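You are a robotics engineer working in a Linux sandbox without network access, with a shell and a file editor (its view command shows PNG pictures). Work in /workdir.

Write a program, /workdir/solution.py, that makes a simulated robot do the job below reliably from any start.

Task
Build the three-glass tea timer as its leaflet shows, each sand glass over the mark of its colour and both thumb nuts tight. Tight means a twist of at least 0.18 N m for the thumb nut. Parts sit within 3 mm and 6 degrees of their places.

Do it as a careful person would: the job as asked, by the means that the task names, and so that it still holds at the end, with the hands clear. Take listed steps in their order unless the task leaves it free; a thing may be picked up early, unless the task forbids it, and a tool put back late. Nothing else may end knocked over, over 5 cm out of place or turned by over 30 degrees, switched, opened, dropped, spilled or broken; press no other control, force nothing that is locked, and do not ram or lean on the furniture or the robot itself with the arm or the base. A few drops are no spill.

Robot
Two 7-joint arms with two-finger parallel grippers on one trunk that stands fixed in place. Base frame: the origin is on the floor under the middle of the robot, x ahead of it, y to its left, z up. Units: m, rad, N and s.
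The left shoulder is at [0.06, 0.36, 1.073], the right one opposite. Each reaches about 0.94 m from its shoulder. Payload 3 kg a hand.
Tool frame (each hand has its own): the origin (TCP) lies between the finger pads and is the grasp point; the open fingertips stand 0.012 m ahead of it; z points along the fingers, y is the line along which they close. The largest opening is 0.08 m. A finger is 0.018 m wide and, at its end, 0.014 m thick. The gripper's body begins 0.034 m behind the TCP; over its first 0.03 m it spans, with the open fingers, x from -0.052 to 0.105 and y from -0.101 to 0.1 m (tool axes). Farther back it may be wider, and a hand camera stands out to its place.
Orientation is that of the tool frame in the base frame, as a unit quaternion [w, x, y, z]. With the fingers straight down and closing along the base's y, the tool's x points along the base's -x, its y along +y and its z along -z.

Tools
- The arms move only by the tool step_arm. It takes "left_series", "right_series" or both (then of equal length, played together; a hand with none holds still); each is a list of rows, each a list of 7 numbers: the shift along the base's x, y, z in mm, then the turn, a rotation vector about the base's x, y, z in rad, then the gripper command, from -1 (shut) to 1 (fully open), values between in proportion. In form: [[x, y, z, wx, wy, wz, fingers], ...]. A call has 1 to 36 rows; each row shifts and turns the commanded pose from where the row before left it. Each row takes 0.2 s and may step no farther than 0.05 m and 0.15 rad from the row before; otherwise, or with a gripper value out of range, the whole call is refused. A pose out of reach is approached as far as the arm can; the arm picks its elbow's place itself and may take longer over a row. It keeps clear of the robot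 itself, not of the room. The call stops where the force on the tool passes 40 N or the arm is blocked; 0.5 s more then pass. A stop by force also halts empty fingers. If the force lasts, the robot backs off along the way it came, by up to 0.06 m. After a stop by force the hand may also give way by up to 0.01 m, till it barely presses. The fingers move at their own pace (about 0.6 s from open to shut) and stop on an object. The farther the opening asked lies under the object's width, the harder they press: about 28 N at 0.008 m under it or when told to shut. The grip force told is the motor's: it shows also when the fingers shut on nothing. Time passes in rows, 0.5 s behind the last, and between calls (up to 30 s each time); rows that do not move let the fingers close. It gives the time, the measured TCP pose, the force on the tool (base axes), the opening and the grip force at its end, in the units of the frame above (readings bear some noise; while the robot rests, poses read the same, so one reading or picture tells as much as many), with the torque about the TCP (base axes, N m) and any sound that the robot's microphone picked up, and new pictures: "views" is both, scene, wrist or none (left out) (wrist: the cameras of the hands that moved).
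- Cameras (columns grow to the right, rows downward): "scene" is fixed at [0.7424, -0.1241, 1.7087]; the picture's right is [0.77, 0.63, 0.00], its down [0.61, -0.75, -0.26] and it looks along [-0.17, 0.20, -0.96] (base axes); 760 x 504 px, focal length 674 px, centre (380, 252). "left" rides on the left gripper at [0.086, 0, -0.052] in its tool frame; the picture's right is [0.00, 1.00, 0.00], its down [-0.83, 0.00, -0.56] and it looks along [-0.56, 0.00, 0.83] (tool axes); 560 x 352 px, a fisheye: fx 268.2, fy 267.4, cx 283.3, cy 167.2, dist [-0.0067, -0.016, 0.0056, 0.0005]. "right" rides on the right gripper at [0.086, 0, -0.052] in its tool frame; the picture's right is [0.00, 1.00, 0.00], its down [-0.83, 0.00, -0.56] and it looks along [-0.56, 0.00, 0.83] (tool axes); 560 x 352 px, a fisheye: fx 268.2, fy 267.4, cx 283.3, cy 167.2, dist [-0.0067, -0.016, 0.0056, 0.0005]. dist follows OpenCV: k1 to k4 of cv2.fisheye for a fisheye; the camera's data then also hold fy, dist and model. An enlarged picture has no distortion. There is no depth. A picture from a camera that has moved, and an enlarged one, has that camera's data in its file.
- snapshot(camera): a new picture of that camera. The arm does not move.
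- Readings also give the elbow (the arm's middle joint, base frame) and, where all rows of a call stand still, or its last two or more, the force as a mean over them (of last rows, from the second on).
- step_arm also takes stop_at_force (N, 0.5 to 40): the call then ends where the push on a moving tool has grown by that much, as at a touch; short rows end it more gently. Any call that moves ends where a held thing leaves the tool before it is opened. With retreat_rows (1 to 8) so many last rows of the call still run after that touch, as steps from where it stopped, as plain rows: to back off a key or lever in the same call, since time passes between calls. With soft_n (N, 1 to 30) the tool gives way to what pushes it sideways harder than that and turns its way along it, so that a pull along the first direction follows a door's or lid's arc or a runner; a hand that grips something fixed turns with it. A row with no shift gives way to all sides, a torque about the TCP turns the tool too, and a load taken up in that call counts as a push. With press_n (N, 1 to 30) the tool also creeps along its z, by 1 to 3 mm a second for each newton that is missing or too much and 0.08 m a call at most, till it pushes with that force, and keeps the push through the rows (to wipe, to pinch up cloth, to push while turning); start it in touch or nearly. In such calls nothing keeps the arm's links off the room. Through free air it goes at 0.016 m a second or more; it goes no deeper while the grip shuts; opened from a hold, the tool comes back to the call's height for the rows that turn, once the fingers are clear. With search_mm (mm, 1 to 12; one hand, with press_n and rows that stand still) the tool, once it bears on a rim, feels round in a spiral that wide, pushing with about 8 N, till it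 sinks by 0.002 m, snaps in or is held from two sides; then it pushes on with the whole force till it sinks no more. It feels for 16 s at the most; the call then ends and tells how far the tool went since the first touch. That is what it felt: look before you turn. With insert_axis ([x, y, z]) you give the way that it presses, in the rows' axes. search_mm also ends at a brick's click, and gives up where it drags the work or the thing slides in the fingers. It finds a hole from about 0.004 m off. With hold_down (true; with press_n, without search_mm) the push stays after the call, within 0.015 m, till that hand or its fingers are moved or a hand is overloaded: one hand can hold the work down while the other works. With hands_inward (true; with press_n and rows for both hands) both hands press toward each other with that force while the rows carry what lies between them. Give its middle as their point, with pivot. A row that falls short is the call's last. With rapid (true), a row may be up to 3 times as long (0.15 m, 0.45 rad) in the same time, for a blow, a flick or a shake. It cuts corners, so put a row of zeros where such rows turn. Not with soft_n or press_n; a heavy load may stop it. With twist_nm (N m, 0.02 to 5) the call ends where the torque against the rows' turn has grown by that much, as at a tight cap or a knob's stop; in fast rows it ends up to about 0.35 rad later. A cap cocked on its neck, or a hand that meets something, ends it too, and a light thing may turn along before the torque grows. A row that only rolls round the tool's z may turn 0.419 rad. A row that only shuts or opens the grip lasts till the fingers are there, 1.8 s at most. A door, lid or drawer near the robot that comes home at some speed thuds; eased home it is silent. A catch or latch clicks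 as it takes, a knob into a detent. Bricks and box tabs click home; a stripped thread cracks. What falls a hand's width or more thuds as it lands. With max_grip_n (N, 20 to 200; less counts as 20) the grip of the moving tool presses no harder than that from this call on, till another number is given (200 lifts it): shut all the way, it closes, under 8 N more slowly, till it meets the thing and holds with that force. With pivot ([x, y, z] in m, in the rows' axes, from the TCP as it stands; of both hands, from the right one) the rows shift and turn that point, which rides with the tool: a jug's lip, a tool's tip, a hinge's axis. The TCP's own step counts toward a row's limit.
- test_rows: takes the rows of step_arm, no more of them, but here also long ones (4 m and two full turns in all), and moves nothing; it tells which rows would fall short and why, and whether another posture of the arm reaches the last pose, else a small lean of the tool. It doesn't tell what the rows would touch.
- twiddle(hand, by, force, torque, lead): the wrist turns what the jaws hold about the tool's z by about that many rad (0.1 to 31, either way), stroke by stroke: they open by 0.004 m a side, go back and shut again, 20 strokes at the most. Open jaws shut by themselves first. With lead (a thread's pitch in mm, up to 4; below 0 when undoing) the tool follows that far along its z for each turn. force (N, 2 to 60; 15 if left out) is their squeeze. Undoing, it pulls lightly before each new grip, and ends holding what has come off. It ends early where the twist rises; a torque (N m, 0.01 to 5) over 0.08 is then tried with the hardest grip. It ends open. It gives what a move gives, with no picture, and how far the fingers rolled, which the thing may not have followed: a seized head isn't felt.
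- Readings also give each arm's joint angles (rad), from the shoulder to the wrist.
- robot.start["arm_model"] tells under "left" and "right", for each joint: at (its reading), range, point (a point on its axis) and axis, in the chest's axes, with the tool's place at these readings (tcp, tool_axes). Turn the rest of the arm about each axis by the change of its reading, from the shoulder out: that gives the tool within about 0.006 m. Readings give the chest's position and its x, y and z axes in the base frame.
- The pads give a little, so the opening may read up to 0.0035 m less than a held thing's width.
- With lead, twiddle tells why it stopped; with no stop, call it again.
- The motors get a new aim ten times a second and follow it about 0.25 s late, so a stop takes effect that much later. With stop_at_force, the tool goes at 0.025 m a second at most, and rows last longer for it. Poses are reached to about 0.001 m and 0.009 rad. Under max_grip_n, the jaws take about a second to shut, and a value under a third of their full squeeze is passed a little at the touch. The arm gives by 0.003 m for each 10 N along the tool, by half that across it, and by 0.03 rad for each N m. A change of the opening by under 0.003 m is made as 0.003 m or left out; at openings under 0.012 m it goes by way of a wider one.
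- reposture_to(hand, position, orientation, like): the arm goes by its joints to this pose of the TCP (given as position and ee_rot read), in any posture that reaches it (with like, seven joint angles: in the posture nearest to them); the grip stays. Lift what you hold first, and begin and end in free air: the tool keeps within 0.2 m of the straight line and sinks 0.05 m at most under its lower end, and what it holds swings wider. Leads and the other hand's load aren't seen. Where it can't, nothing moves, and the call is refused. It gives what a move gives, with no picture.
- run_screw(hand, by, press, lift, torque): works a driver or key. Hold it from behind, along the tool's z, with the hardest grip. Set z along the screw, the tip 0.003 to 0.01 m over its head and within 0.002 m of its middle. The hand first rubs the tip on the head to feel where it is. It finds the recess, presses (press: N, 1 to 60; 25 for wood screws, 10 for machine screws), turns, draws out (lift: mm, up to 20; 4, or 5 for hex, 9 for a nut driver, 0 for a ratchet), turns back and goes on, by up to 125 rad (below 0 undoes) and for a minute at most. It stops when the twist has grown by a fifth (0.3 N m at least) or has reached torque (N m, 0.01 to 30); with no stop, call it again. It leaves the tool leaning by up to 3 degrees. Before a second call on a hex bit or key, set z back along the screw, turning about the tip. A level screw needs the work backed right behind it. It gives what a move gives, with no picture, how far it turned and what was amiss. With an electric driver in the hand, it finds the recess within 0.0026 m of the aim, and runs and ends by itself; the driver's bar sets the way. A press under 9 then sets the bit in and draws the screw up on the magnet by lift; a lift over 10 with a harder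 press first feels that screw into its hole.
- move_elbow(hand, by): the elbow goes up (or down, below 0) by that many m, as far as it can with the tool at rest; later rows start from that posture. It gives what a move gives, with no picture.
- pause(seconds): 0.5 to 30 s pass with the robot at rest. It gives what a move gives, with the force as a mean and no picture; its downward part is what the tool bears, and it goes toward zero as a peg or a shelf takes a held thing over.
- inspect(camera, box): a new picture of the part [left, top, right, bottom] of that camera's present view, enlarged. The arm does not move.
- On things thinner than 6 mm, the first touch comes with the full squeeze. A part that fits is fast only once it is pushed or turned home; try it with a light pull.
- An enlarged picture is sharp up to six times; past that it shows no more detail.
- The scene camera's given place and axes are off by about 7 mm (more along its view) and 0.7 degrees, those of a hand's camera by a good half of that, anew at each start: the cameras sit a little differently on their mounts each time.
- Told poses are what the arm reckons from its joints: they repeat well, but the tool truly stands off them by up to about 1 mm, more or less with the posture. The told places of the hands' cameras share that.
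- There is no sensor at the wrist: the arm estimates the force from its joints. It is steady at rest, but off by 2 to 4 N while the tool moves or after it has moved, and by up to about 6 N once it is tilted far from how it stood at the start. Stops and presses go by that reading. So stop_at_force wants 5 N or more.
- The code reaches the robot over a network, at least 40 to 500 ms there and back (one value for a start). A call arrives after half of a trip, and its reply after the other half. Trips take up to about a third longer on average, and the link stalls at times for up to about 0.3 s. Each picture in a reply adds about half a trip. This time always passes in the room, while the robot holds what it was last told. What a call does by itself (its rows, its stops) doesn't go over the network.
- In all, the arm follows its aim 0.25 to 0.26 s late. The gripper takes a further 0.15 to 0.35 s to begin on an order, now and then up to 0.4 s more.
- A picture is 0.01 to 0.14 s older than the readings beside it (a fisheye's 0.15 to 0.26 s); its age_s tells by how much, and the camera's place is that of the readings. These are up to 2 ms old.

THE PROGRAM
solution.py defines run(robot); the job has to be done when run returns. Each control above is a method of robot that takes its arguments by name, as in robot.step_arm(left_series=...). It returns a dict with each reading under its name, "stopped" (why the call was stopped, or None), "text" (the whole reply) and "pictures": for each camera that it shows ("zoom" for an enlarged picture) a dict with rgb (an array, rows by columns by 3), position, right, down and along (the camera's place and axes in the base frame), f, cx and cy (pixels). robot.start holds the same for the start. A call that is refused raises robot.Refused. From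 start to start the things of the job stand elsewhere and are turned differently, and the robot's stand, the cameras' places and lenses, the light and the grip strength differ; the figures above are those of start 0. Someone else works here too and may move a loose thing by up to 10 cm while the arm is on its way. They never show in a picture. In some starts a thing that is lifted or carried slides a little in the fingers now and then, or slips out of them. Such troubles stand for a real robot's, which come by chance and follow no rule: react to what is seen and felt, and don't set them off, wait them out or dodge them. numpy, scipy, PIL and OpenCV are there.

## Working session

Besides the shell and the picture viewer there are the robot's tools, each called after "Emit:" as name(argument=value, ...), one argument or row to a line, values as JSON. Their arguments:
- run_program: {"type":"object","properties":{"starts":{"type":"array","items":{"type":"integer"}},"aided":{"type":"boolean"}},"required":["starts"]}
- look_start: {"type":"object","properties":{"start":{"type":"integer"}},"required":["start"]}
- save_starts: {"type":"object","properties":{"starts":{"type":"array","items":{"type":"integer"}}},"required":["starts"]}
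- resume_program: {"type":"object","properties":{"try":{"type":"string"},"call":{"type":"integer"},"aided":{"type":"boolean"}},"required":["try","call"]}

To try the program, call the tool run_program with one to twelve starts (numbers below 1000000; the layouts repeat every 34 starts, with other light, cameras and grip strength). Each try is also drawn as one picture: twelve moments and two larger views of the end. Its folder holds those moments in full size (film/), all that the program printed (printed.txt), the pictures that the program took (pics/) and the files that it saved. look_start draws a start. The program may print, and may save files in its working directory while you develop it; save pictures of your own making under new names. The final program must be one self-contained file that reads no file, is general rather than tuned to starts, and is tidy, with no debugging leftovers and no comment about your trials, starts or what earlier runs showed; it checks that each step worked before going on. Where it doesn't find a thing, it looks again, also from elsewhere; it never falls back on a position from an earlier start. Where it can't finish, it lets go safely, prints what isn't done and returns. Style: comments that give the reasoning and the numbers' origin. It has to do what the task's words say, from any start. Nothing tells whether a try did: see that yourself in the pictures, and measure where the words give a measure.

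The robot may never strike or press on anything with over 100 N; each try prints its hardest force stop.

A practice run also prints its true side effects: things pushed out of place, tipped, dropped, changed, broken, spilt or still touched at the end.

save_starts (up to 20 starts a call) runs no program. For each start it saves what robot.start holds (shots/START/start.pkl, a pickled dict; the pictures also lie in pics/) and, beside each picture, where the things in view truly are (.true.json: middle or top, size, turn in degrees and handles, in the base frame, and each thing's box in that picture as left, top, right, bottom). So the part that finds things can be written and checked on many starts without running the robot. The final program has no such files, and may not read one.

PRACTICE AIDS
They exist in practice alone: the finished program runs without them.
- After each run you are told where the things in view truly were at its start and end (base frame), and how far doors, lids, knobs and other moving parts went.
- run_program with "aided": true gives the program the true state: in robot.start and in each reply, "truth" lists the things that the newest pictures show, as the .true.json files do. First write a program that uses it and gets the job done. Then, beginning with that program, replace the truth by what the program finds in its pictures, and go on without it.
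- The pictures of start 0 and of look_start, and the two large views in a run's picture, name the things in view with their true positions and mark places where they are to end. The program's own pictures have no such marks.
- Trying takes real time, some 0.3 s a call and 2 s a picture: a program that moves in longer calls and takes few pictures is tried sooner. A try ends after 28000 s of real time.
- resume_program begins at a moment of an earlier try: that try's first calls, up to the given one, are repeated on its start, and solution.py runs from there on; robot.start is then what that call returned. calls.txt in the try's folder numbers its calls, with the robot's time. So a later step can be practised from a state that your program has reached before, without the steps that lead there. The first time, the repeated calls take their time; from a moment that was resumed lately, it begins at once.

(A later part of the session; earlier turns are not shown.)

Emit:
run_program(
  starts=[0,1,4,27],
  aided=true,
)

```text
start 0: the program ran to its end; ended at 562 s after 257 calls; force stops 0; side effects: none; picture: runs/016_start0/film.png
truly, at the start (base frame, m): timer base middle [0.623, 0.018, 0.793], turned -87.0 degrees; green sand glass middle [0.46, -0.039, 0.787], turned 0.0 degrees; yellow sand glass middle [0.328, -0.038, 0.787], turned 0.0 degrees; red sand glass middle [0.394, -0.039, 0.787], turned 0.0 degrees; timer pillar middle [0.768, 0.149, 0.787], turned 16.0 degrees; timer pillar middle [0.835, 0.168, 0.787], turned 16.0 degrees; timer top bar middle [0.441, 0.078, 0.751], turned -8.0 degrees; thumb nut middle [0.587, 0.211, 0.738], turned 86.0 degrees; thumb nut middle [0.523, -0.06, 0.738], turned -147.0 degrees; leaflet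 middle [0.592, 0.36, 0.863], turned 5.0 degrees; peg board middle [0.801, 0.159, 0.747], turned 16.0 degrees; ribbed rest middle [0.441, 0.078, 0.738], turned -8.0 degrees; small tea syrup bottle middle [0.92, 0.102, 0.79], turned 0.0 degrees
truly, at the end (base frame, m): timer base middle [0.623, 0.02, 0.793], turned -87.0 degrees; green sand glass middle [0.46, -0.039, 0.787], turned 0.0 degrees; yellow sand glass middle [0.328, -0.038, 0.787], turned 0.0 degrees; red sand glass middle [0.394, -0.039, 0.787], turned 0.0 degrees; timer pillar middle [0.715, -0.065, 0.737], turned 169.0 degrees; timer pillar middle [0.619, 0.084, 0.793], turned 5.0 degrees; timer top bar middle [0.441, 0.078, 0.751], turned -8.0 degrees; thumb nut middle [0.587, 0.211, 0.738], turned 86.0 degrees; thumb nut middle [0.523, -0.06, 0.738], turned -147.0 degrees
[117] Looking again: the pillar is not in the fingers.
[182] Looking again: the pillar is not in the fingers.
[273] Looking again: no pillar is to be seen within reach.
[302] Looking again: no pillar is to be seen within reach.
[343] Looking again: no pillar is to be seen within reach.
[396] Looking again: no pillar is to be seen within reach.
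[447] Looking again: no pillar is to be seen within reach.
[489] Looking again: no pillar is to be seen within reach.
[542] Looking again: no pillar is to be seen within reach.
[562] Not done: ['fit the pillar', 'fit the green glass', 'fit the yellow glass', 'fit the red glass', 'fit the bar', 'fit the nut', 'fit the nut'] {}

start 1: the program ran to its end; ended at 2060 s after 1285 calls; force stops 0; side effects: none; picture: runs/016_start1/film.png
truly, at the start (base frame, m): timer base middle [0.779, 0.166, 0.793], turned 178.0 degrees; green sand glass middle [0.498, -0.02, 0.787], turned -4.0 degrees; yellow sand glass middle [0.367, -0.012, 0.787], turned -4.0 degrees; red sand glass middle [0.432, -0.016, 0.787], turned -4.0 degrees; timer pillar middle [0.734, 0.037, 0.787], turned -4.0 degrees; timer pillar middle [0.804, 0.032, 0.787], turned -4.0 degrees; timer top bar middle [0.44, 0.169, 0.751], turned 20.0 degrees; thumb nut middle [0.58, -0.016, 0.738], turned -99.0 degrees; thumb nut middle [0.513, 0.087, 0.738], turned 154.0 degrees; leaflet middle [0.62, 0.366, 0.863], turned -7.0 degrees; peg board middle [0.769, 0.035, 0.747], turned -4.0 degrees; ribbed rest middle [0.44, 0.169, 0.738], turned 20.0 degrees; sand glass rack middle [0.432, -0.016, 0.738], turned -4.0 degrees
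truly, at the end (base frame, m): timer base middle [0.603, 0.146, 0.793], turned -100.0 degrees; green sand glass middle [0.609, 0.178, 0.793], turned -51.0 degrees; yellow sand glass middle [0.604, 0.146, 0.793], turned -29.0 degrees; red sand glass middle [0.598, 0.114, 0.793], turned -21.0 degrees; timer pillar middle [0.592, 0.083, 0.793], turned 4.0 degrees; timer pillar middle [0.613, 0.209, 0.793], turned -4.0 degrees; timer top bar middle [0.603, 0.146, 0.843], turned -99.0 degrees; thumb nut middle [0.579, 0.077, 0.86], turned -117.0 degrees; thumb nut middle [0.614, 0.209, 0.856], turned 162.0 degrees; leaflet middle [0.62, 0.366, 0.863], turned -7.0 degrees
[379] Looking again: the nut is not in the fingers.
[1241] Looking again: the nut is not where it was.
[1591] Looking again: the nut is not in the fingers.
[1814] Looking again: the nut is not in the fingers.
[1846] Looking again: no nut is to be seen within reach.
[1893] Looking again: no nut is to be seen within reach.
[1941] Looking again: no nut is to be seen within reach.
[1988] Looking again: no nut is to be seen within reach.
[2034] Looking again: no nut is to be seen within reach.
[2060] Not done: ['fit the nut'] {Seat(kind='nut', x=0.064, colour=''): np.float64(0.08)}

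start 4: the program ran to its end; ended at 980 s after 573 calls; force stops 0; side effects: none; picture: runs/016_start4/film.png
truly, at the start (base frame, m): timer base middle [0.673, 0.046, 0.793], turned 148.0 degrees; green sand glass middle [0.577, -0.077, 0.787], turned 2.0 degrees; yellow sand glass middle [0.445, -0.082, 0.787], turned 2.0 degrees; red sand glass middle [0.511, -0.079, 0.787], turned 2.0 degrees; timer pillar middle [0.816, -0.046, 0.787], turned -22.0 degrees; timer pillar middle [0.881, -0.072, 0.787], turned -22.0 degrees; timer top bar middle [0.434, 0.078, 0.751], turned -25.0 degrees; thumb nut middle [0.635, -0.095, 0.738], turned -98.0 degrees; thumb nut middle [0.7, -0.107, 0.738], turned -44.0 degrees; leaflet middle [0.621, 0.341, 0.863], turned -1.0 degrees; ribbed rest middle [0.434, 0.078, 0.738], turned -25.0 degrees; sand glass rack middle [0.511, -0.079, 0.738], turned 2.0 degrees; peg board middle [0.849, -0.059, 0.747], turned -22.0 degrees
truly, at the end (base frame, m): timer base middle [0.656, 0.041, 0.793], turned 141.0 degrees; green sand glass middle [0.681, 0.021, 0.793], turned 8.0 degrees; yellow sand glass middle [0.656, 0.041, 0.793], turned 16.0 degrees; red sand glass middle [0.632, 0.061, 0.793], turned 14.0 degrees; timer pillar middle [0.706, 0.001, 0.793], turned -3.0 degrees; timer pillar middle [0.606, 0.08, 0.793], turned -115.0 degrees; timer top bar middle [0.656, 0.04, 0.843], turned -39.0 degrees; thumb nut middle [0.607, 0.081, 0.856], turned -91.0 degrees; thumb nut middle [0.7, -0.107, 0.738], turned -44.0 degrees; ribbed rest middle [0.434, 0.078, 0.738], turned -25.0 degrees; sand glass rack middle [0.511, -0.079, 0.738], turned 2.0 degrees; leaflet middle [0.621, 0.341, 0.863],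 turned -1.0 degrees; peg board middle [0.849, -0.059, 0.747], turned -22.0 degrees; small tea syrup bottle middle [1.02, 0.052, 0.79], turned 0.0 degrees
[224] Looking again: the colour marks could not be read.
[290] Looking again: the colour marks could not be read.
[356] Looking again: the left hand did not get where it should (out of reach).
[980] py", line 1502, in regrip
    arm.move(grasp, turn=20)
    ~~~~~~~~^^^^^^^^^^^^^^^^
  File "solution.py", line 205, in move
    reply = self.call("step_arm", **{f"{self.name}_series": self.rows_through(part)}, **options)
  File "solution.py", line 1654, in call
    r = _call(self, control, **k); STATE['t'] = r.get('t', STATE['t']); STATE['calls'] += 1
  File "solution.py", line 185, in call
    reply = getattr(self.robot, control)(**arguments)
           ~~~~~~~~~~~~^^
Refused: row 1 steps farther than a row can; nothing moved

start 27: the program ran to its end; ended at 2201 s after 1164 calls; force stops 1, the hardest at 40 N; side effects: pressed on wall left with the arm or base; picture: runs/016_start27/film.png
truly, at the start (base frame, m): timer base middle [0.531, 0.063, 0.793], turned -67.0 degrees; green sand glass middle [0.447, -0.076, 0.787], turned 5.0 degrees; yellow sand glass middle [0.316, -0.089, 0.787], turned 5.0 degrees; red sand glass middle [0.381, -0.082, 0.787], turned 5.0 degrees; timer pillar middle [0.708, -0.078, 0.787], turned -7.0 degrees; timer pillar middle [0.778, -0.087, 0.787], turned -7.0 degrees; timer top bar middle [0.372, 0.0, 0.751], turned -6.0 degrees; thumb nut middle [0.645, 0.065, 0.738], turned -99.0 degrees; thumb nut middle [0.595, -0.08, 0.738], turned -147.0 degrees; leaflet middle [0.589, 0.276, 0.863], turned -1.0 degrees; peg board middle [0.743, -0.083,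 0.747], turned -7.0 degrees; sand glass rack middle [0.381, -0.082, 0.738], turned 5.0 degrees
truly, at the end (base frame, m): timer base middle [0.496, 0.067, 0.793], turned -105.0 degrees; green sand glass middle [0.505, 0.099, 0.793], turned 22.0 degrees; yellow sand glass middle [0.496, 0.068, 0.793], turned 22.0 degrees; red sand glass middle [0.487, 0.037, 0.793], turned 32.0 degrees; timer pillar middle [0.512, 0.129, 0.793], turned -23.0 degrees; timer pillar middle [0.479, 0.006, 0.793], turned -30.0 degrees; timer top bar middle [0.495, 0.067, 0.843], turned 74.0 degrees; thumb nut middle [0.484, -0.004, 0.861], turned -162.0 degrees; thumb nut middle [0.512, 0.129, 0.856], turned -157.0 degrees
[430] Looking again: the nut is not in the fingers.
[819] Looking again: the timer is not where it was.
[1627] Looking again: the left hand did not get where it should (stopped in row 3 (left hand): the arm was blocked; the commanded pose is now the measured one).
[1933] Looking again: the nut is not in the fingers.
[1963] Looking again: no nut is to be seen within reach.
[2014] Looking again: no nut is to be seen within reach.
[2066] Looking again: no nut is to be seen within reach.
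[2121] Looking again: no nut is to be seen within reach.
[2174] Looking again: no nut is to be seen within reach.
[2201] Not done: ['fit the nut'] {Seat(kind='nut', x=-0.064, colour=''): np.float64(0.3091666666666667)}
```

```bash
cd /workdir && head -75 runs/016_start0/log.txt | cut -c1-200
```

```text
[30 #20] find base z 0.750 0.56 [0.6244 0.0239 0.7271] -87 
[53 #35] calibrate right 0.87 [-0.0061  0.0006 -0.0057 -0.0044 -0.0012 -0.0001] [0.6238 0.0187 0.73  ] err [ 0.8  0.7 -0. ] 0.3
[83 #51] calibrate left 0.90 [ 0.0049 -0.001   0.0061 -0.      0.0013  0.0025] [0.6224 0.0181 0.7303] err [-0.6  0.1  0.3] 0.2
[83 #51] find base z 0.730 0.80 [0.6227 0.018  0.7302] -87 
[83 #51] find leaflet z 0.730 0.44 [0.5979 0.2648 0.7302] 5 
[83 #51] find leaflet z 0.730 0.18 [1.0434 0.3558 0.7302] -1 
[83 #51] find bar z 0.746 0.79 [0.4406 0.078  0.7462] 172 
[83 #51] find green glass z 0.735 0.55 [ 0.4597 -0.0396  0.7352] -0 
[83 #51] find yellow glass z 0.735 0.58 [ 0.3282 -0.038   0.7352] 0 
[83 #51] find red glass z 0.735 0.59 [ 0.394  -0.0393  0.7352] 0 
[83 #51] find pillar z 0.742 0.76 [0.8336 0.1679 0.7422] 0 
[83 #51] find pillar z 0.742 0.75 [0.7665 0.1488 0.7422] -0 
[83 #51] find nut z 0.730 0.72 [0.5875 0.2111 0.7302] 0 
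[83 #51] find nut z 0.730 0.59 [ 0.522  -0.0596  0.7302] 0 
[83 #51] base_move none 
[83 #51] > pick left pillar [0.7665 0.1488 0.7422] -> Seat(kind='pillar', x=0.064, colour='') tilt 0 yaw -17>-36 off (0, 0) cost 0.2
[106 #54]    fit1 pick pillar 0.98 d [-0.1  0.3  0.3] r [0. 0. 0.] err [-1.6  0.1  0.5]
[110 #56] lower 0.0500 missing 0.0000 at [0.7657, 0.1494, 0.8257] F [-0.4, -0.2, 2.5] 
[113 #60] settle miss [ 0.2 -0.1  0.3] [-0.  -0.2 -0.2] 
[117 #62]    stop left [0.7675, 0.15, 0.8742] [-0.1, -0.7, 1.2] stopped in row 7 (left hand): the held thing left the tool; the comman
[117 #62] PRINT Looking again: the pillar is not in the fingers.
[143 #81] find base z 0.730 0.84 [0.6227 0.0181 0.7302] -87 
[143 #81] find leaflet z 0.730 0.45 [0.5969 0.2754 0.7302] 5 
[143 #81] find leaflet z 0.730 0.15 [0.8221 0.3005 0.7302] 10 
[143 #81] find bar z 0.746 0.80 [0.4405 0.0778 0.7462] 172 
[143 #81] find green glass z 0.735 0.58 [ 0.4597 -0.0398  0.7352] 0 
[143 #81] find yellow glass z 0.735 0.59 [ 0.3279 -0.0387  0.7352] -0 
[143 #81] find red glass z 0.735 0.57 [ 0.3938 -0.0395  0.7352] 0 
[143 #81] find pillar z 0.742 0.83 [0.8343 0.1674 0.7422] -0 
[143 #81] find pillar z 0.742 0.72 [0.7669 0.1483 0.7422] 0 
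[143 #81] find nut z 0.730 0.80 [0.5865 0.2108 0.7302] 0 
[143 #81] find nut z 0.730 0.63 [ 0.5223 -0.0602  0.7302] 0 
[143 #81] base_move none 
[143 #81] > pick left pillar [0.7669 0.1483 0.7422] -> Seat(kind='pillar', x=0.064, colour='') tilt 0 yaw -17>-36 off (0, 0) cost 0.4
[170 #85]    fit2 pick pillar 0.98 d [-0.7  0.6  0.4] r [0. 0. 0.] err [-0.8 -0.   0.6]
[174 #87] lower 0.0500 missing 0.0000 at [0.7661, 0.1496, 0.8246] F [-0.7, -0.5, 1.7] 
[177 #91] settle miss [-0.3 -0.1  0. ] [ 0.4  0.1 -0.1] 
[180 #93] pick (0.014, 27.7) 
[180 #93] > fit_in 
[182 #94]    stop left [0.6733, 0.0201, 0.9666] [0.2, 0.1, 1.7] stopped in row 10 (left hand): the held thing left the tool; the comma
[182 #94]    text heard: thud
[182 #94] PRINT Looking again: the pillar is not in the fingers.
[212 #113] find base z 0.730 0.78 [0.6226 0.0179 0.7302] -87 
[212 #113] find leaflet z 0.730 0.35 [0.6048 0.2763 0.7302] 5 
[212 #113] find leaflet z 0.730 0.41 [1.1663 0.3442 0.7302] -0 
[212 #113] find bar z 0.746 0.88 [0.4404 0.0782 0.7462] 172 
[212 #113] find green glass z 0.735 0.56 [ 0.46   -0.04    0.7352] 0 
[212 #113] find yellow glass z 0.735 0.50 [ 0.3277 -0.0393  0.7352] 0 
[212 #113] find red glass z 0.735 0.64 [ 0.3936 -0.0398  0.7352] -0 
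[212 #113] find pillar z 0.742 0.81 [0.8329 0.1682 0.7422] 0 
[212 #113] find pillar z 0.742 0.22 [0.6662 0.3    0.7422] 0 
[212 #113] find pillar z 0.730 0.32 [0.666  0.3016 0.7302] -0 
[212 #113] find nut z 0.730 0.48 [ 0.5212 -0.0593  0.7302] 0 
[212 #113] find nut z 0.730 0.34 [0.9291 0.1015 0.7302] -0 
[212 #113] base_move none 
[212 #113] > pick left pillar [0.8329 0.1682 0.7422] -> Seat(kind='pillar', x=-0.064, colour='') tilt 12 yaw -14>-26 off (0, 0) cost 0.9
[240 #117]    fit3 pick pillar 0.98 d [ 0.8 -0.2  0.5] r [0. 0. 0.] err [-1.4 -0.1  0.6]
[243 #119] lower 0.0500 missing 0.0000 at [0.8352, 0.169, 0.8273] F [-0.7, -0.2, 2.7] 
[247 #123] settle miss [0.3 0.1 0.5] [-0.1  0.   0. ] 
[250 #125] pick (0.0144, 28.0) 
[250 #125] > fit_in 
[254 #128]    fit4 <genexpr> pillar 0.97 d [0.6 0.1 0.4] r [ 0.  -0.2  0. ] err [-1.3 -0.7  0.7]
[254 #128]    fit5 <genexpr> pillar 0.87 d [ 3.5 -0.1 -3.3] r [-0.1 -3.2 -0.1] err [-0.8 -1.  -3. ]
[254 #128]    fit6 see_timer base 0.60 d [-0.7  2.   0.6] r [0.  0.  0.4] err [-1.1  1.9  0.8] -0.1
[257 #130] lower 0.0110 missing 0.0000 at [0.6184, 0.0841, 0.9422] F [-1.4, -0.8, 0.6] 
[260 #134] settle miss [-0.4 -0.1  0.2] [ 0.1  0.1 -0.2] 
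[262 #135] lower 0.0090 missing 0.0000 at [0.6187, 0.0845, 0.9351] F [-1.5, -1.0, 0.1] 
[267 #136]    stop left [0.6188, 0.0843, 0.8314] [-1.1, -0.1, 2.1] stopped in row 21 (left hand): the force on the tool changed by as muc
[269 #138] lower 0.1050 missing 0.0000 at [0.6189, 0.0841, 0.8312] F [-1.9, -0.2, 5.5] 
[273 #142]    fit7 see_timer base 0.83 d [-0.1 -0.3 -0.4] r [ 0.  0. -0.] err [-1.2 -0.4  0.4] -0.2
[273 #142]    fit8 leave_seated pillar 0.94 d [-0.   0.  -0.3] r [ 0. -0. -0.] err [-0.4 -0.5  0.2]
[273 #142] PRINT Looking again: no pillar is to be seen within reach.
[302 #161] find base z 0.730 0.75 [0.6218 0.0195 0.7302] -87 cpu 4
[302 #161] find leaflet z 0.730 0.41 [0.5971 0.2746 0.7302] 4 
[302 #161] find leaflet z 0.730 0.18 [0.991  0.3559 0.7302] 0 
```

```bash
cd /workdir && grep -v "find \|settle" runs/016_start1/log.txt | sed -n 1,125p | cut -c1-170
```

```text
[52 #35] calibrate right 0.91 [-0.004  -0.0047  0.0062 -0.0042 -0.0097  0.0136] [0.7806 0.1666 0.7302] err [1.6 0.6 0.2] -0.2
[81 #51] calibrate left 0.85 [ 0.0019 -0.0021 -0.0022 -0.0001  0.0017  0.0021] [0.778  0.1655 0.7299] err [-1.  -0.5 -0.1] 0.4
[81 #51] base_move left base [0.7774 0.166  0.73  ] -> [0.608 0.132 0.73 ] tilt 0 yaw -92>-0 off (0, -0.064) cost 0.1 
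[81 #51] > pick left base [0.7774 0.166  0.73  ] -> [0.608 0.132 0.73 ] tilt 0 yaw -92>-0 off (0, -0.064) cost 0.1
[105 #54]    fit1 pick base 0.77 d [ 0.5 -0.7 -0.1] r [0. 0. 0.] err [-1.1 -0.6 -0. ] 0.5
[108 #56] lower 0.0500 missing 0.0000 at [0.7148, 0.1681, 0.8525] F [-0.8, 1.8, -1.2] 
[115 #62] pick (0.0055, 29.4) 
[115 #62] > put_down 
[120 #64]    stop left [0.609, 0.0692, 0.8509] [-0.8, 0.7, 0.3] stopped in row 5 (left hand): the force on the tool changed by as much
[122 #66]    stop left [0.6089, 0.0691, 0.8508] [0.1, 1.1, 1.0] stopped in row 2 (left hand): the force on the tool changed by as much
[122 #66] lower 0.0240 missing 0.0029 at [0.6089, 0.0691, 0.8508] F [0.1, 1.1, 1.0] 
[125 #68] > pick left pillar [0.7341 0.0341 0.742 ] -> Seat(kind='pillar', x=-0.064, colour='') tilt 0 yaw -41>-28 off (0, 0) cost 0.2
[129 #71]    fit2 pick pillar 0.98 d [-1.7  2.3  0.1] r [0. 0. 0.] err [-1.7 -0.6  0.2]
[133 #73] lower 0.0500 missing 0.0000 at [0.7332, 0.0378, 0.8243] F [-1.1, 0.8, 0.0] 
[139 #79] pick (0.0143, 29.1) 
[139 #79] > fit_in 
[143 #82]    fit3 <genexpr> pillar 0.98 d [ 0.4  0.1 -0.5] r [ 0.  -0.1  0. ] err [-1.3 -1.2 -0.1]
[143 #82]    fit4 <genexpr> pillar 0.98 d [ 0.6  0.1 -0.8] r [0.  0.2 0. ] err [-0.9 -1.4 -0.5]
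[143 #82]    fit5 see_timer base 0.79 d [ 1.7  0.5 -0.2] r [ 0.  0. -2.] err [-1.3 -0.5 -0.1] 0.2
[145 #84] lower 0.0110 missing 0.0000 at [0.6082, 0.0692, 0.9418] F [-0.1, 0.7, -0.8] 
[150 #89] lower 0.0090 missing 0.0000 at [0.6079, 0.0701, 0.9326] F [-0.2, 1.6, -0.3] 
[155 #90]    stop left [0.6079, 0.0699, 0.83] [-0.4, 2.7, 0.5] stopped in row 21 (left hand): the force on the tool changed by as muc
[157 #92] lower 0.1050 missing 0.0000 at [0.6082, 0.07, 0.8301] F [-0.9, 2.8, 2.6] 
[161 #96]    fit6 see_timer base 0.76 d [ 0.7  0.5 -0.2] r [0.  0.  0.1] err [-0.6 -0.  -0.3] 0.3
[161 #96]    fit7 leave_seated pillar 0.86 d [ 0.3 -0.1 -0.8] r [0.1 0.3 0. ] err [ 0.  -1.2 -1.1]
[161 #96] > pick left pillar [0.8041 0.0288 0.742 ] -> Seat(kind='pillar', x=0.064, colour='') tilt 12 yaw -24>-16 off (0, 0) cost 0.8
[165 #99]    fit8 pick pillar 0.98 d [-1.9  2.9  0.1] r [0. 0. 0.] err [-1.8 -0.4  0.2]
[169 #101] lower 0.0500 missing 0.0000 at [0.8026, 0.0325, 0.8259] F [-0.4, 0.9, 0.0] 
[175 #107] pick (0.0148, 28.7) 
[175 #107] > fit_in 
[180 #110]    fit9 <genexpr> pillar 0.97 d [0.9 0.1 0. ] r [-0.  -0.3  0. ] err [-1.5 -0.9  0.2]
[180 #110]    fit10 <genexpr> pillar 0.92 d [ 1.1  0.1 -0.2] r [0.  0.3 0.1] err [-0.9 -1.1 -0.1]
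[180 #110]    fit11 see_timer base 0.81 d [-0.1 -0.3  0.1] r [ 0.  0. -0.] err [-0.7 -0.3 -0.2] 0.2
[182 #112] lower 0.0110 missing 0.0000 at [0.6115, 0.1977, 0.9422] F [-1.0, 0.5, -1.1] 
[187 #117] lower 0.0090 missing 0.0000 at [0.6128, 0.1973, 0.9338] F [-0.1, 0.3, -0.9] 
[192 #118]    stop left [0.6131, 0.1969, 0.8311] [0.0, 1.9, 0.7] stopped in row 21 (left hand): the force on the tool changed by as muc
[194 #120]    stop left [0.6128, 0.1972, 0.831] [0.6, 1.1, -0.1] stopped in row 2 (left hand): the force on the tool changed by as much
[194 #120] lower 0.1050 missing 0.0022 at [0.6128, 0.1972, 0.831] F [0.6, 1.1, -0.1] 
[198 #124]    fit12 see_timer base 0.85 d [-0.   0.2  0.4] r [ 0.   0.  -0.1] err [-0.7 -1.1  0.2] 0.1
[198 #124]    fit13 leave_seated pillar 0.97 d [ 0.1 -0.  -0.3] r [-0.   0.1  0. ] err [-0.4 -1.2 -0.1]
[205 #127]    fit14 see_timer base 0.92 d [-0.2 -0.4  0.2] r [ 0.   0.  -0.1] err [-0.9 -1.5  0.3] 0.1
[212 #130]    fit15 see_timer base 0.86 d [-0.4  1.  -0.5] r [ 0.  0. -0.] err [-1.3 -0.5 -0.2] 0.1
[212 #130] read_marks ('red', 'yellow', 'green') 
[212 #130] > pick left red glass [ 0.4315 -0.017   0.735 ] -> Seat(kind='glass', x=-0.032, colour='red') tilt 0 yaw -45>-55 off (0, 0) cost 0.2
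[216 #133]    fit16 pick red glass 0.76 d [-0.6  0.6  0.3] r [0. 0. 0.] err [-1.1 -0.4  0.9]
[220 #135] lower 0.0500 missing 0.0000 at [0.4311, -0.0186, 0.8258] F [0.9, 1.2, 0.0] 
[227 #141] pick (0.0234, 29.2) 
[227 #141] > fit_in 
[231 #144]    fit17 <genexpr> red glass 0.75 d [0.3 0.  1.2] r [-0.1 -0.1  0. ] err [-1.6 -1.3  0.2]
[231 #144]    fit18 <genexpr> red glass 0.79 d [-0.2 -0.   2.2] r [-0.1 -0.4  0. ] err [-2.1 -0.6  1.2]
[231 #144]    fit19 see_timer base 0.91 d [ 0.2 -0.5 -0.3] r [0. 0. 0.] err [-1.1 -1.  -0.5] 0.1
[238 #146] lower 0.1190 missing 0.0000 at [0.6093, 0.1008, 0.8386] F [-1.6, 0.9, -0.5] 
[242 #151] lower 0.0090 missing 0.0000 at [0.6097, 0.1017, 0.8315] F [-0.1, 1.0, -1.0] 
[243 #152]    stop left [0.6098, 0.1016, 0.8307] [-0.5, 1.4, 0.2] stopped in row 1 (left hand): the force on the tool changed by as much
[245 #154]    stop left [0.61, 0.1016, 0.8307] [-0.6, 1.9, 0.5] stopped in row 2 (left hand): the force on the tool changed by as much
[245 #154] lower 0.0040 missing 0.0032 at [0.61, 0.1016, 0.8307] F [-0.6, 1.9, 0.5] 
[249 #158]    fit20 see_timer base 0.80 d [0.2 0.1 0.3] r [0.  0.  0.2] err [-0.9 -0.9 -0.1] 0.2
[249 #158]    fit21 leave_seated red glass 0.68 d [0.2 0.3 0.8] r [-0.3 -0.1 -0. ] err [-1.8 -0.4  1.2]
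[249 #158] > pick left yellow glass [ 0.3659 -0.012   0.735 ] -> Seat(kind='glass', x=0.0, colour='yellow') tilt 0 yaw -51>-67 off (0, 0) cost 0.2
[253 #161]    fit22 pick yellow glass 0.81 d [-1.   0.3  0.3] r [0. 0. 0.] err [-2.1  0.3  0.8]
[257 #163] lower 0.0500 missing 0.0000 at [0.3656, -0.0102, 0.8258] F [-1.2, 1.1, 0.4] 
[262 #167] pick (0.0231, 29.6) 
[262 #167] > fit_in 
[266 #170]    fit23 <genexpr> yellow glass 0.67 d [0.4 0.1 0.1] r [ 0.  -0.2 -0. ] err [-1.7 -0.5 -0.2]
[266 #170]    fit24 <genexpr> yellow glass 0.69 d [0.2 0.1 0.4] r [-0.  -0.4 -0. ] err [-1.8 -0.2  0.2]
[266 #170]    fit25 see_timer base 0.80 d [-0.2  0.2 -0.1] r [0. 0. 0.] err [-1.1 -0.7 -0.2] 0.3
[273 #172] lower 0.1190 missing 0.0000 at [0.6101, 0.1329, 0.8404] F [0.0, 0.5, 0.4] 
[278 #177] lower 0.0090 missing 0.0000 at [0.6105, 0.1337, 0.8334] F [-1.4, 0.9, -0.1] 
[279 #178]    stop left [0.6106, 0.1339, 0.8318] [-0.2, 1.4, -0.3] stopped in row 1 (left hand): the force on the tool changed by as much
[281 #180]    stop left [0.6106, 0.1336, 0.8317] [-0.3, 1.7, -0.5] stopped in row 2 (left hand): the force on the tool changed by as much
[281 #180] lower 0.0040 missing 0.0023 at [0.6106, 0.1336, 0.8317] F [-0.3, 1.7, -0.5] 
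[285 #184]    fit26 see_timer base 0.81 d [ 0.3 -0.4  0. ] r [ 0.   0.  -0.1] err [-0.8 -1.1 -0.2] 0.2
[285 #184]    fit27 leave_seated yellow glass 0.76 d [0.2 0.4 1.1] r [-0.3 -0.1  0.1] err [-1.7 -0.4  1.4]
[285 #184] > pick left green glass [ 0.4991 -0.0211  0.735 ] -> Seat(kind='glass', x=0.032, colour='green') tilt 0 yaw -41>-79 off (0, 0) cost 0.2
[289 #187]    fit28 pick green glass 0.58 d [-2.4  0.2  0.4] r [0. 0. 0.] err [-1.3 -0.9  0.9]
[293 #189] lower 0.0500 missing 0.0000 at [0.4982, -0.0198, 0.826] F [-1.5, 1.3, 0.2] 
[297 #193] pick (0.0229, 28.8) 
[297 #193] > fit_in 
[301 #196]    fit29 <genexpr> green glass 0.73 d [ 0.6  0.2 -0.4] r [ 0.1 -0.3 -0. ] err [-1.  -1.2 -0.3] tilt 1
[301 #196]    fit30 <genexpr> green glass 0.70 d [ 0.7  0.2 -0.5] r [ 0.  -0.3 -0. ] err [-0.9 -1.3 -0.3] tilt 1
[301 #196]    fit31 see_timer base 0.86 d [-0.1  0.1 -0.2] r [ 0.   0.  -0.1] err [-1.  -1.  -0.4] 0.1
[308 #198] lower 0.1190 missing 0.0000 at [0.6116, 0.165, 0.8412] F [-1.2, 0.4, -0.9] 
[313 #203]    stop left [0.6125, 0.1652, 0.8367] [-1.4, 0.6, -1.2] stopped in row 5 (left hand): the force on the tool changed by as much
[315 #205] lower 0.0090 missing 0.0000 at [0.6115, 0.1658, 0.8335] F [-0.4, 1.1, -1.0] 
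[316 #206]    stop left [0.6119, 0.1657, 0.8319] [-0.4, 1.1, -0.2] stopped in row 1 (left hand): the force on the tool changed by as much
[318 #208]    stop left [0.6121, 0.1657, 0.832] [-0.8, 1.9, 0.1] stopped in row 2 (left hand): the force on the tool changed by as much
[318 #208] lower 0.0040 missing 0.0025 at [0.6121, 0.1657, 0.832] F [-0.8, 1.9, 0.1] 
[322 #212]    fit32 see_timer base 0.82 d [0.1 0.1 0.3] r [0.  0.  0.1] err [-0.8 -0.9 -0.1] 0.2
[322 #212]    fit33 leave_seated green glass 0.73 d [0.1 0.2 1.3] r [-0.6  0.1 -0. ] err [-1.6 -0.1  1.8]
[322 #212] > pick left bar [0.4418 0.1697 0.746 ] -> Seat(kind='bar', x=0.0, colour='') tilt 0 yaw 20>-92 off (0, 0) cost 0.2
[328 #215]    fit34 pick bar 0.88 d [-2.9 -0.8  0. ] r [0.  0.  0.2] err [-1.1 -0.1  0.1] -0.2
[334 #217] lower 0.0900 missing 0.0000 at [0.4401, 0.1705, 0.7519] F [-1.0, 1.5, -0.7] 
[341 #223] pick (0.0393, 29.0) 
[341 #223] > fit_in 
[347 #226]    fit35 <genexpr> bar 0.53 d [0.4 0.1 0.5] r [ 0.1 -0.  -0.1] err [-0.8 -1.3  0.2] 0.6
[347 #226]    fit36 <genexpr> bar 0.52 d [0.4 0.1 0.5] r [ 0.1 -0.  -0.1] err [-0.9 -1.3  0.2] 0.6
[347 #226]    fit37 see_timer base 0.82 d [ 0.1  0.1 -0.1] r [0. 0. 0.] err [-0.7 -0.8 -0.2] 0.3
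[351 #228] lower 0.0110 missing 0.0000 at [0.6103, 0.1332, 0.8657] F [-0.2, 2.3, -0.5] 
[356 #233] lower 0.0090 missing 0.0000 at [0.611, 0.1344, 0.8566] F [-1.6, 2.8, -0.6] 
[357 #234] lower 0.0150 missing 0.0000 at [0.6116, 0.1341, 0.8437] F [-0.9, 0.9, 4.1] 
[362 #238]    fit38 see_timer base 0.83 d [ 0.3 -0.2 -0.4] r [ 0.   0.  -0.2] err [-1.4 -1.  -0.6] 0.1
[362 #238]    fit39 leave_seated bar 0.88 d [-0. -0. -0.] r [ 0.   0.1 -0. ] err [-1.4 -1.  -0.6] 0.1
[362 #238] > pick left nut [ 0.5798 -0.0157  0.73  ] -> Seat(kind='nut', x=-0.064, colour='') tilt 0 yaw 39>62 off (0, 0) cost 0.3
[370 #241]    fit40 pick nut 0.83 d [-1.3 -0.4 -0.1] r [0. 0. 0.] err [-1.4 -0.1 -0.1]
[374 #243] lower 0.0500 missing 0.0000 at [0.5791, -0.0153, 0.7458] F [-1.9, 1.5, -0.2] 
[378 #246] pick (0.026, 28.9) 
[378 #246] > fit_in 
[379 #247]    stop left [0.5792, -0.0158, 0.8759] [-0.8, 1.3, 0.7] stopped in row 4 (left hand): the held thing left the tool; the comman
[379 #247] PRINT Looking again: the nut is not in the fingers.
[403 #266] base_move none cpu 13
[403 #266] > pick left nut [0.5171 0.088  0.73  ] -> Seat(kind='nut', x=0.064, colour='') tilt 0 yaw -1>74 off (0, 0) cost 0.4
[444 #270]    fit41 pick nut 0.91 d [-5.  -2.  -0.1] r [0. 0. 0.] err [-0.9 -1.  -0.1]
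[448 #272] lower 0.0500 missing 0.0000 at [0.5129, 0.0873, 0.7447] F [-0.4, 0.8, 0.0] 
[454 #278] pick (0.0263, 28.8) 
[454 #278] > fit_in 
[459 #281]    fit42 <genexpr> nut 0.77 d [ 0.4  0.  -0.9] r [0.  0.4 0. ] err [-1.   0.1  0.3]
[459 #281]    fit43 <genexpr> nut 0.91 d [ 0.6  0.1 -1. ] r [ 0.   3.9 -0. ] err [-0.8  0.8  0.2]
[459 #281]    fit44 see_timer base 0.73 d [-4.   0.8 -0. ] r [0.  0.  0.7] err [-1.1 -0.4  0. ] 0.2
[462 #283] lower 0.0110 missing 0.0000 at [0.6126, 0.1953, 0.8757] F [0.1, 1.3, 0.1] 
[466 #288]    stop left [0.6128, 0.1969, 0.8697] [-1.4, 1.6, -1.0] stopped in row 6 (left hand): the force on the tool changed by as much
[469 #290]    stop left [0.6134, 0.1966, 0.8698] [-0.2, 0.4, 0.1] stopped in row 4 (left hand): the force on the tool changed by as much
[469 #290] lower 0.0110 missing 0.0046 at [0.6134, 0.1966, 0.8698] F [-0.2, 0.4, 0.1] 
[480 #295]    fit45 start_nut base 0.77 d [4.  4.3 3. ] r [ 2.1 -1.6 -0.2] err [-1. -1. -0.] -0.0 tilt 3
[482 #296] start_nut (np.True_, [0.6145, 0.198, 0.8701]) 
[482 #296] > tighten Seat(kind='nut', x=0.064, colour='')
```

```bash
cd /workdir && grep -v "find \|settle" runs/016_start1/log.txt | sed -n '126,400p' | grep -v "^.*fit[0-9]* turned_along" | cut -c1-150 | awk 'NR<62 || NR>85' | head -130
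```

```text
[490 #303] regrip ([0.6131, 0.1978, 0.8688], 0.026, 28.8, 270) 
[496 #308] turned_along 0.0 of 270 z 0.8692 turned 270 cpu 11
[516 #315] regrip ([0.6106, 0.1989, 0.8684], 0.026, 29.3, 540) 
[522 #320] turned_along -0.1 of 270 z 0.8677 turned 540 
[532 #327] regrip ([0.6114, 0.1994, 0.8671], 0.0263, 29.2, 810) 
[538 #332] turned_along 0.7 of 270 z 0.8661 turned 810 
[548 #339] regrip ([0.6101, 0.1996, 0.8669], 0.026, 28.8, 1079) 
[554 #344] turned_along -0.5 of 270 z 0.8662 turned 1079 
[563 #351] regrip ([0.6092, 0.2, 0.8647], 0.0263, 29.1, 1350) 
[569 #356] turned_along -0.3 of 270 z 0.8637 turned 1350 
[577 #362] regrip ([0.6095, 0.2007, 0.8644], 0.0263, 29.2, 1620) 
[582 #367] turned_along 0.2 of 180 z 0.864 turned 1620 
[590 #373] regrip ([0.6096, 0.2007, 0.864], 0.0263, 29.1, 1800) 
[594 #378] turned_along -0.3 of 120 z 0.8636 turned 1800 
[599 #383] turned_along 0.3 of 80 z 0.8636 turned 1920 
[604 #388] turned_along -0.5 of 53 z 0.8633 turned 2000 
[613 #395] regrip ([0.6095, 0.2012, 0.8636], 0.026, 29.2, 2054) 
[616 #400] turned_along -0.7 of 35 z 0.8635 turned 2054 
[620 #405] turned_along 0.1 of 23 z 0.8634 turned 2090 
[624 #410] turned_along 0.1 of 20 z 0.8634 turned 2113 
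[628 #415] turned_along 0.1 of 20 z 0.8633 turned 2133 
[632 #420] turned_along 0.0 of 20 z 0.8632 turned 2153 
[636 #425] turned_along 0.3 of 20 z 0.8632 turned 2173 
[640 #430] turned_along 11.6 of 20 z 0.8629 turned 2193 
[643 #433] turned_along 2.4 of 12 z 0.8629 turned 2201 
[651 #440] regrip ([0.6087, 0.2016, 0.8631], 0.026, 29.0, 2201) 
[678 #465] mean_twist -0.076 [-4.7, 3.9, 19.8] z 0.8598 
[707 #490] mean_twist -0.047 [0.1, 0.9, 17.7] z 0.8596 
[710 #493] turned_along 25.1 of 25 z 0.8631 turned 2201 
[714 #496] turned_along 0.3 of 25 z 0.8634 turned 2201 
[714 #496] pull_tight 0.029 
[722 #503] regrip ([0.6096, 0.2033, 0.8644], 0.0257, 29.0, 2201) 
[749 #528] mean_twist -0.135 [-5.2, 5.3, 22.7] z 0.8635 
[777 #553] mean_twist 0.062 [-2.9, 2.1, 22.2] z 0.8635 
[780 #556] turned_along 1.6 of 25 z 0.8645 turned 2201 
[780 #556] pull_tight 0.197 
[788 #563] regrip ([0.6107, 0.2049, 0.8643], 0.0263, 29.2, 2201) 
[815 #588] mean_twist -0.015 [-6.2, 4.3, 22.4] z 0.8636 
[843 #613] mean_twist 0.012 [-3.7, 3.2, 22.5] z 0.8636 
[847 #616] turned_along 3.3 of 25 z 0.8647 turned 2201 
[849 #619] turned_along 0.4 of 3 z 0.8643 turned 2201 
[849 #619] pull_tight 0.027 
[857 #626] regrip ([0.6109, 0.2054, 0.8636], 0.026, 29.1, 2201) 
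[885 #651] mean_twist -0.033 [-5.5, 5.8, 25.9] z 0.8636 
[913 #676] mean_twist 0.047 [-4.5, 2.5, 25.1] z 0.8635 
[915 #679] turned_along 3.0 of 25 z 0.8638 turned 2201 
[915 #679] pull_tight 0.080 
[919 #681] > pick left nut [0.5678 0.0379 0.73  ] -> [0.488 0.084 0.73 ] tilt 20 yaw 73>-3 off (0, 0) cost 5.1
[926 #684]    fit99 pick nut 0.61 d [-5.6 -4.5  0. ] r [0. 0. 0.] err [-2.8 -3.6  0.1] tilt 180
[930 #686] lower 0.0500 missing 0.0000 at [0.5623, 0.0342, 0.748] F [-1.5, 0.8, 0.0] 
[936 #692] pick (0.0257, 29.3) 
[936 #692] > put_down 
[941 #694]    stop left [0.4892, 0.0847, 0.7484] [-0.4, 1.1, -1.6] stopped in row 5 (left hand): the force on the tool changed by as much
[943 #696]    stop left [0.4888, 0.0849, 0.7483] [-1.6, 2.0, 0.0] stopped in row 2 (left hand): the force on the tool changed by as much
[943 #696] lower 0.0240 missing 0.0058 at [0.4888, 0.0849, 0.7483] F [-1.6, 2.0, 0.0] 
[946 #698] > pick left nut [0.488 0.084 0.73 ] -> Seat(kind='nut', x=-0.064, colour='') tilt 0 yaw -18>62 off (0, 0) cost 0.2
[949 #701]    fit100 pick nut 0.69 d [-0.9  1.2 -0.2] r [0. 0. 0.] err [-5.9  0.2 -0.1] tilt 180
[953 #703] lower 0.0500 missing 0.0000 at [0.4886, 0.0857, 0.745] F [-0.4, 1.2, -1.9] 
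[960 #709] pick (0.0257, 28.9) 
[960 #709] > fit_in 
[964 #712]    fit101 <genexpr> nut 0.53 d [0.3 0.1 1.2] r [ 0.   0.1 -0. ] err [-3.9 -4.8  0.3] tilt 180
[1050 #764]    fit112 start_nut base 0.80 d [0.4 0.5 0.4] r [ 0.1 -0.1  0.3] err [-2.2 -0.6  0.2] 0.1
[1050 #764] start_nut (np.False_, [0.5956, 0.0815, 0.8765]) 
[1062 #769]    fit113 <genexpr> nut 0.70 d [ 0.1  0.  -0. ] r [0.  0.1 0. ] err [-3.  -3.6 -1.6] tilt 178
[1062 #769]    fit114 <genexpr> nut 0.71 d [-0.  0. -0.] r [ 0.   0.4 -0. ] err [-3.  -3.7 -1.6] tilt 178
[1062 #769]    fit115 see_timer base 0.90 d [ 0.1  0.  -0.2] r [0. 0. 0.] err [-1.6 -0.9 -0.3] -0.1
[1065 #771] lower 0.0110 missing 0.0000 at [0.5914, 0.0771, 0.8756] F [-1.3, 1.3, -0.4] 
[1070 #776]    stop left [0.5917, 0.077, 0.8701] [-1.1, 0.9, -0.6] stopped in row 6 (left hand): the force on the tool changed by as much
[1072 #778]    stop left [0.5919, 0.0764, 0.8699] [-0.9, 1.1, -0.4] stopped in row 5 (left hand): the force on the tool changed by as much
[1072 #778] lower 0.0110 missing 0.0055 at [0.5919, 0.0764, 0.8699] F [-0.9, 1.1, -0.4] 
[1083 #783]    fit116 start_nut base 0.83 d [0.1 0.5 0.5] r [ 0.1 -0.   0.3] err [-2.  -0.8  0.2] 0.2
[1083 #783] start_nut (np.False_, [0.5948, 0.078, 0.8761]) 
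[1095 #788]    fit117 <genexpr> nut 0.69 d [-0.   0.  -0.1] r [0. 0. 0.] err [-3.  -3.1 -1.6] tilt 178
[1095 #788]    fit118 <genexpr> nut 0.71 d [ 0.   0.  -0.1] r [-0.   0.3  0. ] err [-2.9 -3.  -1.7] tilt 178
[1095 #788]    fit119 see_timer base 0.89 d [0.1 0.3 0.1] r [0.  0.  0.1] err [-1.6 -0.6 -0.3] -0.1
[1098 #790] lower 0.0110 missing 0.0000 at [0.5898, 0.0788, 0.8754] F [-0.8, 2.0, -1.4] 
[1102 #795]    stop left [0.5901, 0.0787, 0.8701] [-0.7, 2.1, -1.4] stopped in row 6 (left hand): the force on the tool changed by as much
[1105 #797]    stop left [0.5899, 0.0787, 0.87] [-0.9, 1.4, -0.2] stopped in row 5 (left hand): the force on the tool changed by as much
[1105 #797] lower 0.0110 missing 0.0062 at [0.5899, 0.0787, 0.87] F [-0.9, 1.4, -0.2] 
[1116 #802]    fit120 start_nut base 0.81 d [-0.3  0.5  0.5] r [ 0.  -0.1  0.2] err [-2.1 -0.9  0.3] 0.1
[1116 #802] start_nut (np.False_, [0.5923, 0.0806, 0.8756]) 
[1127 #807]    fit121 <genexpr> nut 0.70 d [-0.  0. -0.] r [0. 0. 0.] err [-2.3 -3.2 -1.1] tilt 178
[1127 #807]    fit122 <genexpr> nut 0.74 d [-0.2 -0.   0. ] r [0.  0.4 0. ] err [-2.4 -3.3 -1.1] tilt 178
[1127 #807]    fit123 see_timer base 0.90 d [ 0.1 -0.   0.1] r [0. 0. 0.] err [-1.5 -0.6 -0.1] -0.0
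[1130 #809] lower 0.0110 missing 0.0000 at [0.5937, 0.0764, 0.8759] F [-0.6, 2.2, -1.8] 
[1135 #814]    stop left [0.5942, 0.0782, 0.8701] [0.2, 2.3, -1.8] stopped in row 6 (left hand): the force on the tool changed by as much
[1137 #816]    stop left [0.5935, 0.0789, 0.8702] [-0.2, 2.2, -0.8] stopped in row 3 (left hand): the force on the tool changed by as much
[1137 #816] lower 0.0110 missing 0.0061 at [0.5935, 0.0789, 0.8702] F [-0.2, 2.2, -0.8] 
[1148 #821]    fit124 start_nut base 0.82 d [-0.5  0.5  0.5] r [ 0.  -0.1  0.2] err [-2.1 -1.1  0.4] 0.1
[1148 #821] start_nut (np.False_, [0.5963, 0.0798, 0.8765]) 
[1160 #826]    fit125 <genexpr> nut 0.70 d [ 0.  -0.  -0.1] r [-0.  0.  0.] err [-3.4 -3.2 -1.3] tilt 179
[1160 #826]    fit126 <genexpr> nut 0.71 d [ 0.  -0.  -0.1] r [ 0.   0.3 -0. ] err [-3.4 -3.1 -1.4] tilt 179
[1160 #826]    fit127 see_timer base 0.91 d [-0.4 -0.2 -0. ] r [0.  0.  0.1] err [-1.9 -0.7 -0.2] 0.0
[1163 #828] lower 0.0110 missing 0.0000 at [0.5938, 0.0823, 0.8755] F [-1.3, 1.1, -0.6] 
[1167 #833]    stop left [0.5934, 0.0815, 0.8726] [-1.2, 1.8, -1.2] stopped in row 4 (left hand): the force on the tool changed by as much
[1170 #835]    stop left [0.5934, 0.0812, 0.8726] [-1.5, 1.9, -0.5] stopped in row 5 (left hand): the force on the tool changed by as much
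[1170 #835] lower 0.0110 missing 0.0087 at [0.5934, 0.0812, 0.8726] F [-1.5, 1.9, -0.5] 
[1180 #840]    fit128 start_nut base 0.85 d [0.  0.3 0.5] r [ 0.  -0.2  0.1] err [-2.2 -0.8  0.4] 0.1
[1180 #840] start_nut (np.False_, [0.5964, 0.0823, 0.8784]) 
[1192 #845]    fit129 <genexpr> nut 0.39 d [ 0.7 -0.   3.7] r [-0.  0. -0.] err [-2.7 -2.1  9.2] tilt 179
[1192 #845]    fit130 <genexpr> nut 0.75 d [-1.1 -0.1 -6. ] r [-0.1  2.6 -0. ] err [-3.2 -3.3 -0.6] tilt 179
[1192 #845]    fit131 see_timer base 0.88 d [ 0.2  0.1 -0.2] r [ 0.  0. -0.] err [-1.7 -0.7 -0.3] -0.0
[1195 #847] lower 0.0110 missing 0.0000 at [0.5921, 0.076, 0.881] F [-0.9, 1.0, -0.1] 
[1200 #852]    stop left [0.5907, 0.0759, 0.8764] [-0.5, 1.7, 0.3] stopped in row 6 (left hand): the force on the tool changed by as much
[1202 #854]    stop left [0.5911, 0.0759, 0.8763] [-0.2, 1.6, 0.3] stopped in row 5 (left hand): the force on the tool changed by as much
[1202 #854] lower 0.0110 missing 0.0062 at [0.5911, 0.0759, 0.8763] F [-0.2, 1.6, 0.3] 
[1213 #859]    fit132 start_nut base 0.85 d [-0.   0.3  0.6] r [ 0.  -0.   0.2] err [-2.  -0.7  0.3] 0.2
[1213 #859] start_nut (np.False_, [0.594, 0.0766, 0.8827]) 
[1215 #860] > put_down 
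[1224 #862]    stop left [0.4876, 0.0842, 0.7506] [-1.6, 0.0, -0.7] stopped in row 5 (left hand): the force on the tool changed by as much
[1226 #864]    stop left [0.4866, 0.0845, 0.7502] [-0.7, 1.2, -0.8] stopped in row 2 (left hand): the force on the tool changed by as much
[1226 #864] lower 0.0240 missing 0.0020 at [0.4866, 0.0845, 0.7502] F [-0.7, 1.2, -0.8] 
[1229 #866] > pick right nut [0.488 0.084 0.73 ] -> Seat(kind='nut', x=-0.064, colour='') tilt 0 yaw 31>220 off (0, 0) cost 0.4
[1241 #870]    fit133 pick nut 0.00 d [-0.  0. -0.] r [0. 0. 0.] err [81. 42.  0.] tilt 180
[1241 #870] PRINT Looking again: the nut is not where it was.
[1269 #889] base_move none 
[1269 #889] > pick right nut [0.4059 0.0427 0.73  ] -> Seat(kind='nut', x=-0.064, colour='') tilt 0 yaw 79>219 off (0, 0) cost 0.4
[1301 #893]    fit134 pick nut 0.59 d [ 0.5 -2.4  0.1] r [0. 0. 0.] err [-0.6 -1.8  0.1] tilt 180
[1304 #895] lower 0.0500 missing 0.0000 at [0.4081, 0.0396, 0.7452] F [0.0, -1.1, 1.5] 
[1311 #901] pick (0.026, 29.3) 
[1311 #901] > fit_in 
[1318 #904]    fit135 <genexpr> nut 0.73 d [-0.  -0.1 -1.3] r [-0.   0.1  0. ] err [ 1.8  2.9 -0.6] tilt 179
[1318 #904]    fit136 <genexpr> nut 0.72 d [ 0.4 -0.1 -1.8] r [-0.1  0.7 -0. ] err [ 1.4  2.6 -1.1] tilt 179
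[1318 #904]    fit137 see_timer base 0.74 d [1.  2.4 0.1] r [ 0.   0.  -1.7] err [-0.   1.   0.1] -0.3
[1320 #906] lower 0.0110 missing 0.0000 at [0.594, 0.0802, 0.8769] F [0.3, 0.3, 0.3] 
[1325 #911]    stop right [0.5934, 0.0809, 0.8725] [1.1, -1.0, 0.5] stopped in row 6 (right hand): the force on the tool changed by as muc
[1328 #913]    stop right [0.5936, 0.081, 0.8726] [0.5, -0.1, 0.8] stopped in row 4 (right hand): the force on the tool changed by as muc
[1328 #913] lower 0.0110 missing 0.0060 at [0.5936, 0.081, 0.8726] F [0.5, -0.1, 0.8] 
[1338 #918]    fit138 start_nut base 0.74 d [-0.1 -0.5 -0.6] r [-0.1  0.1 -0.1] err [ 0.3  0.9 -0.4] -0.4
[1338 #918] start_nut (np.False_, [0.5936, 0.0805, 0.8786]) 
```

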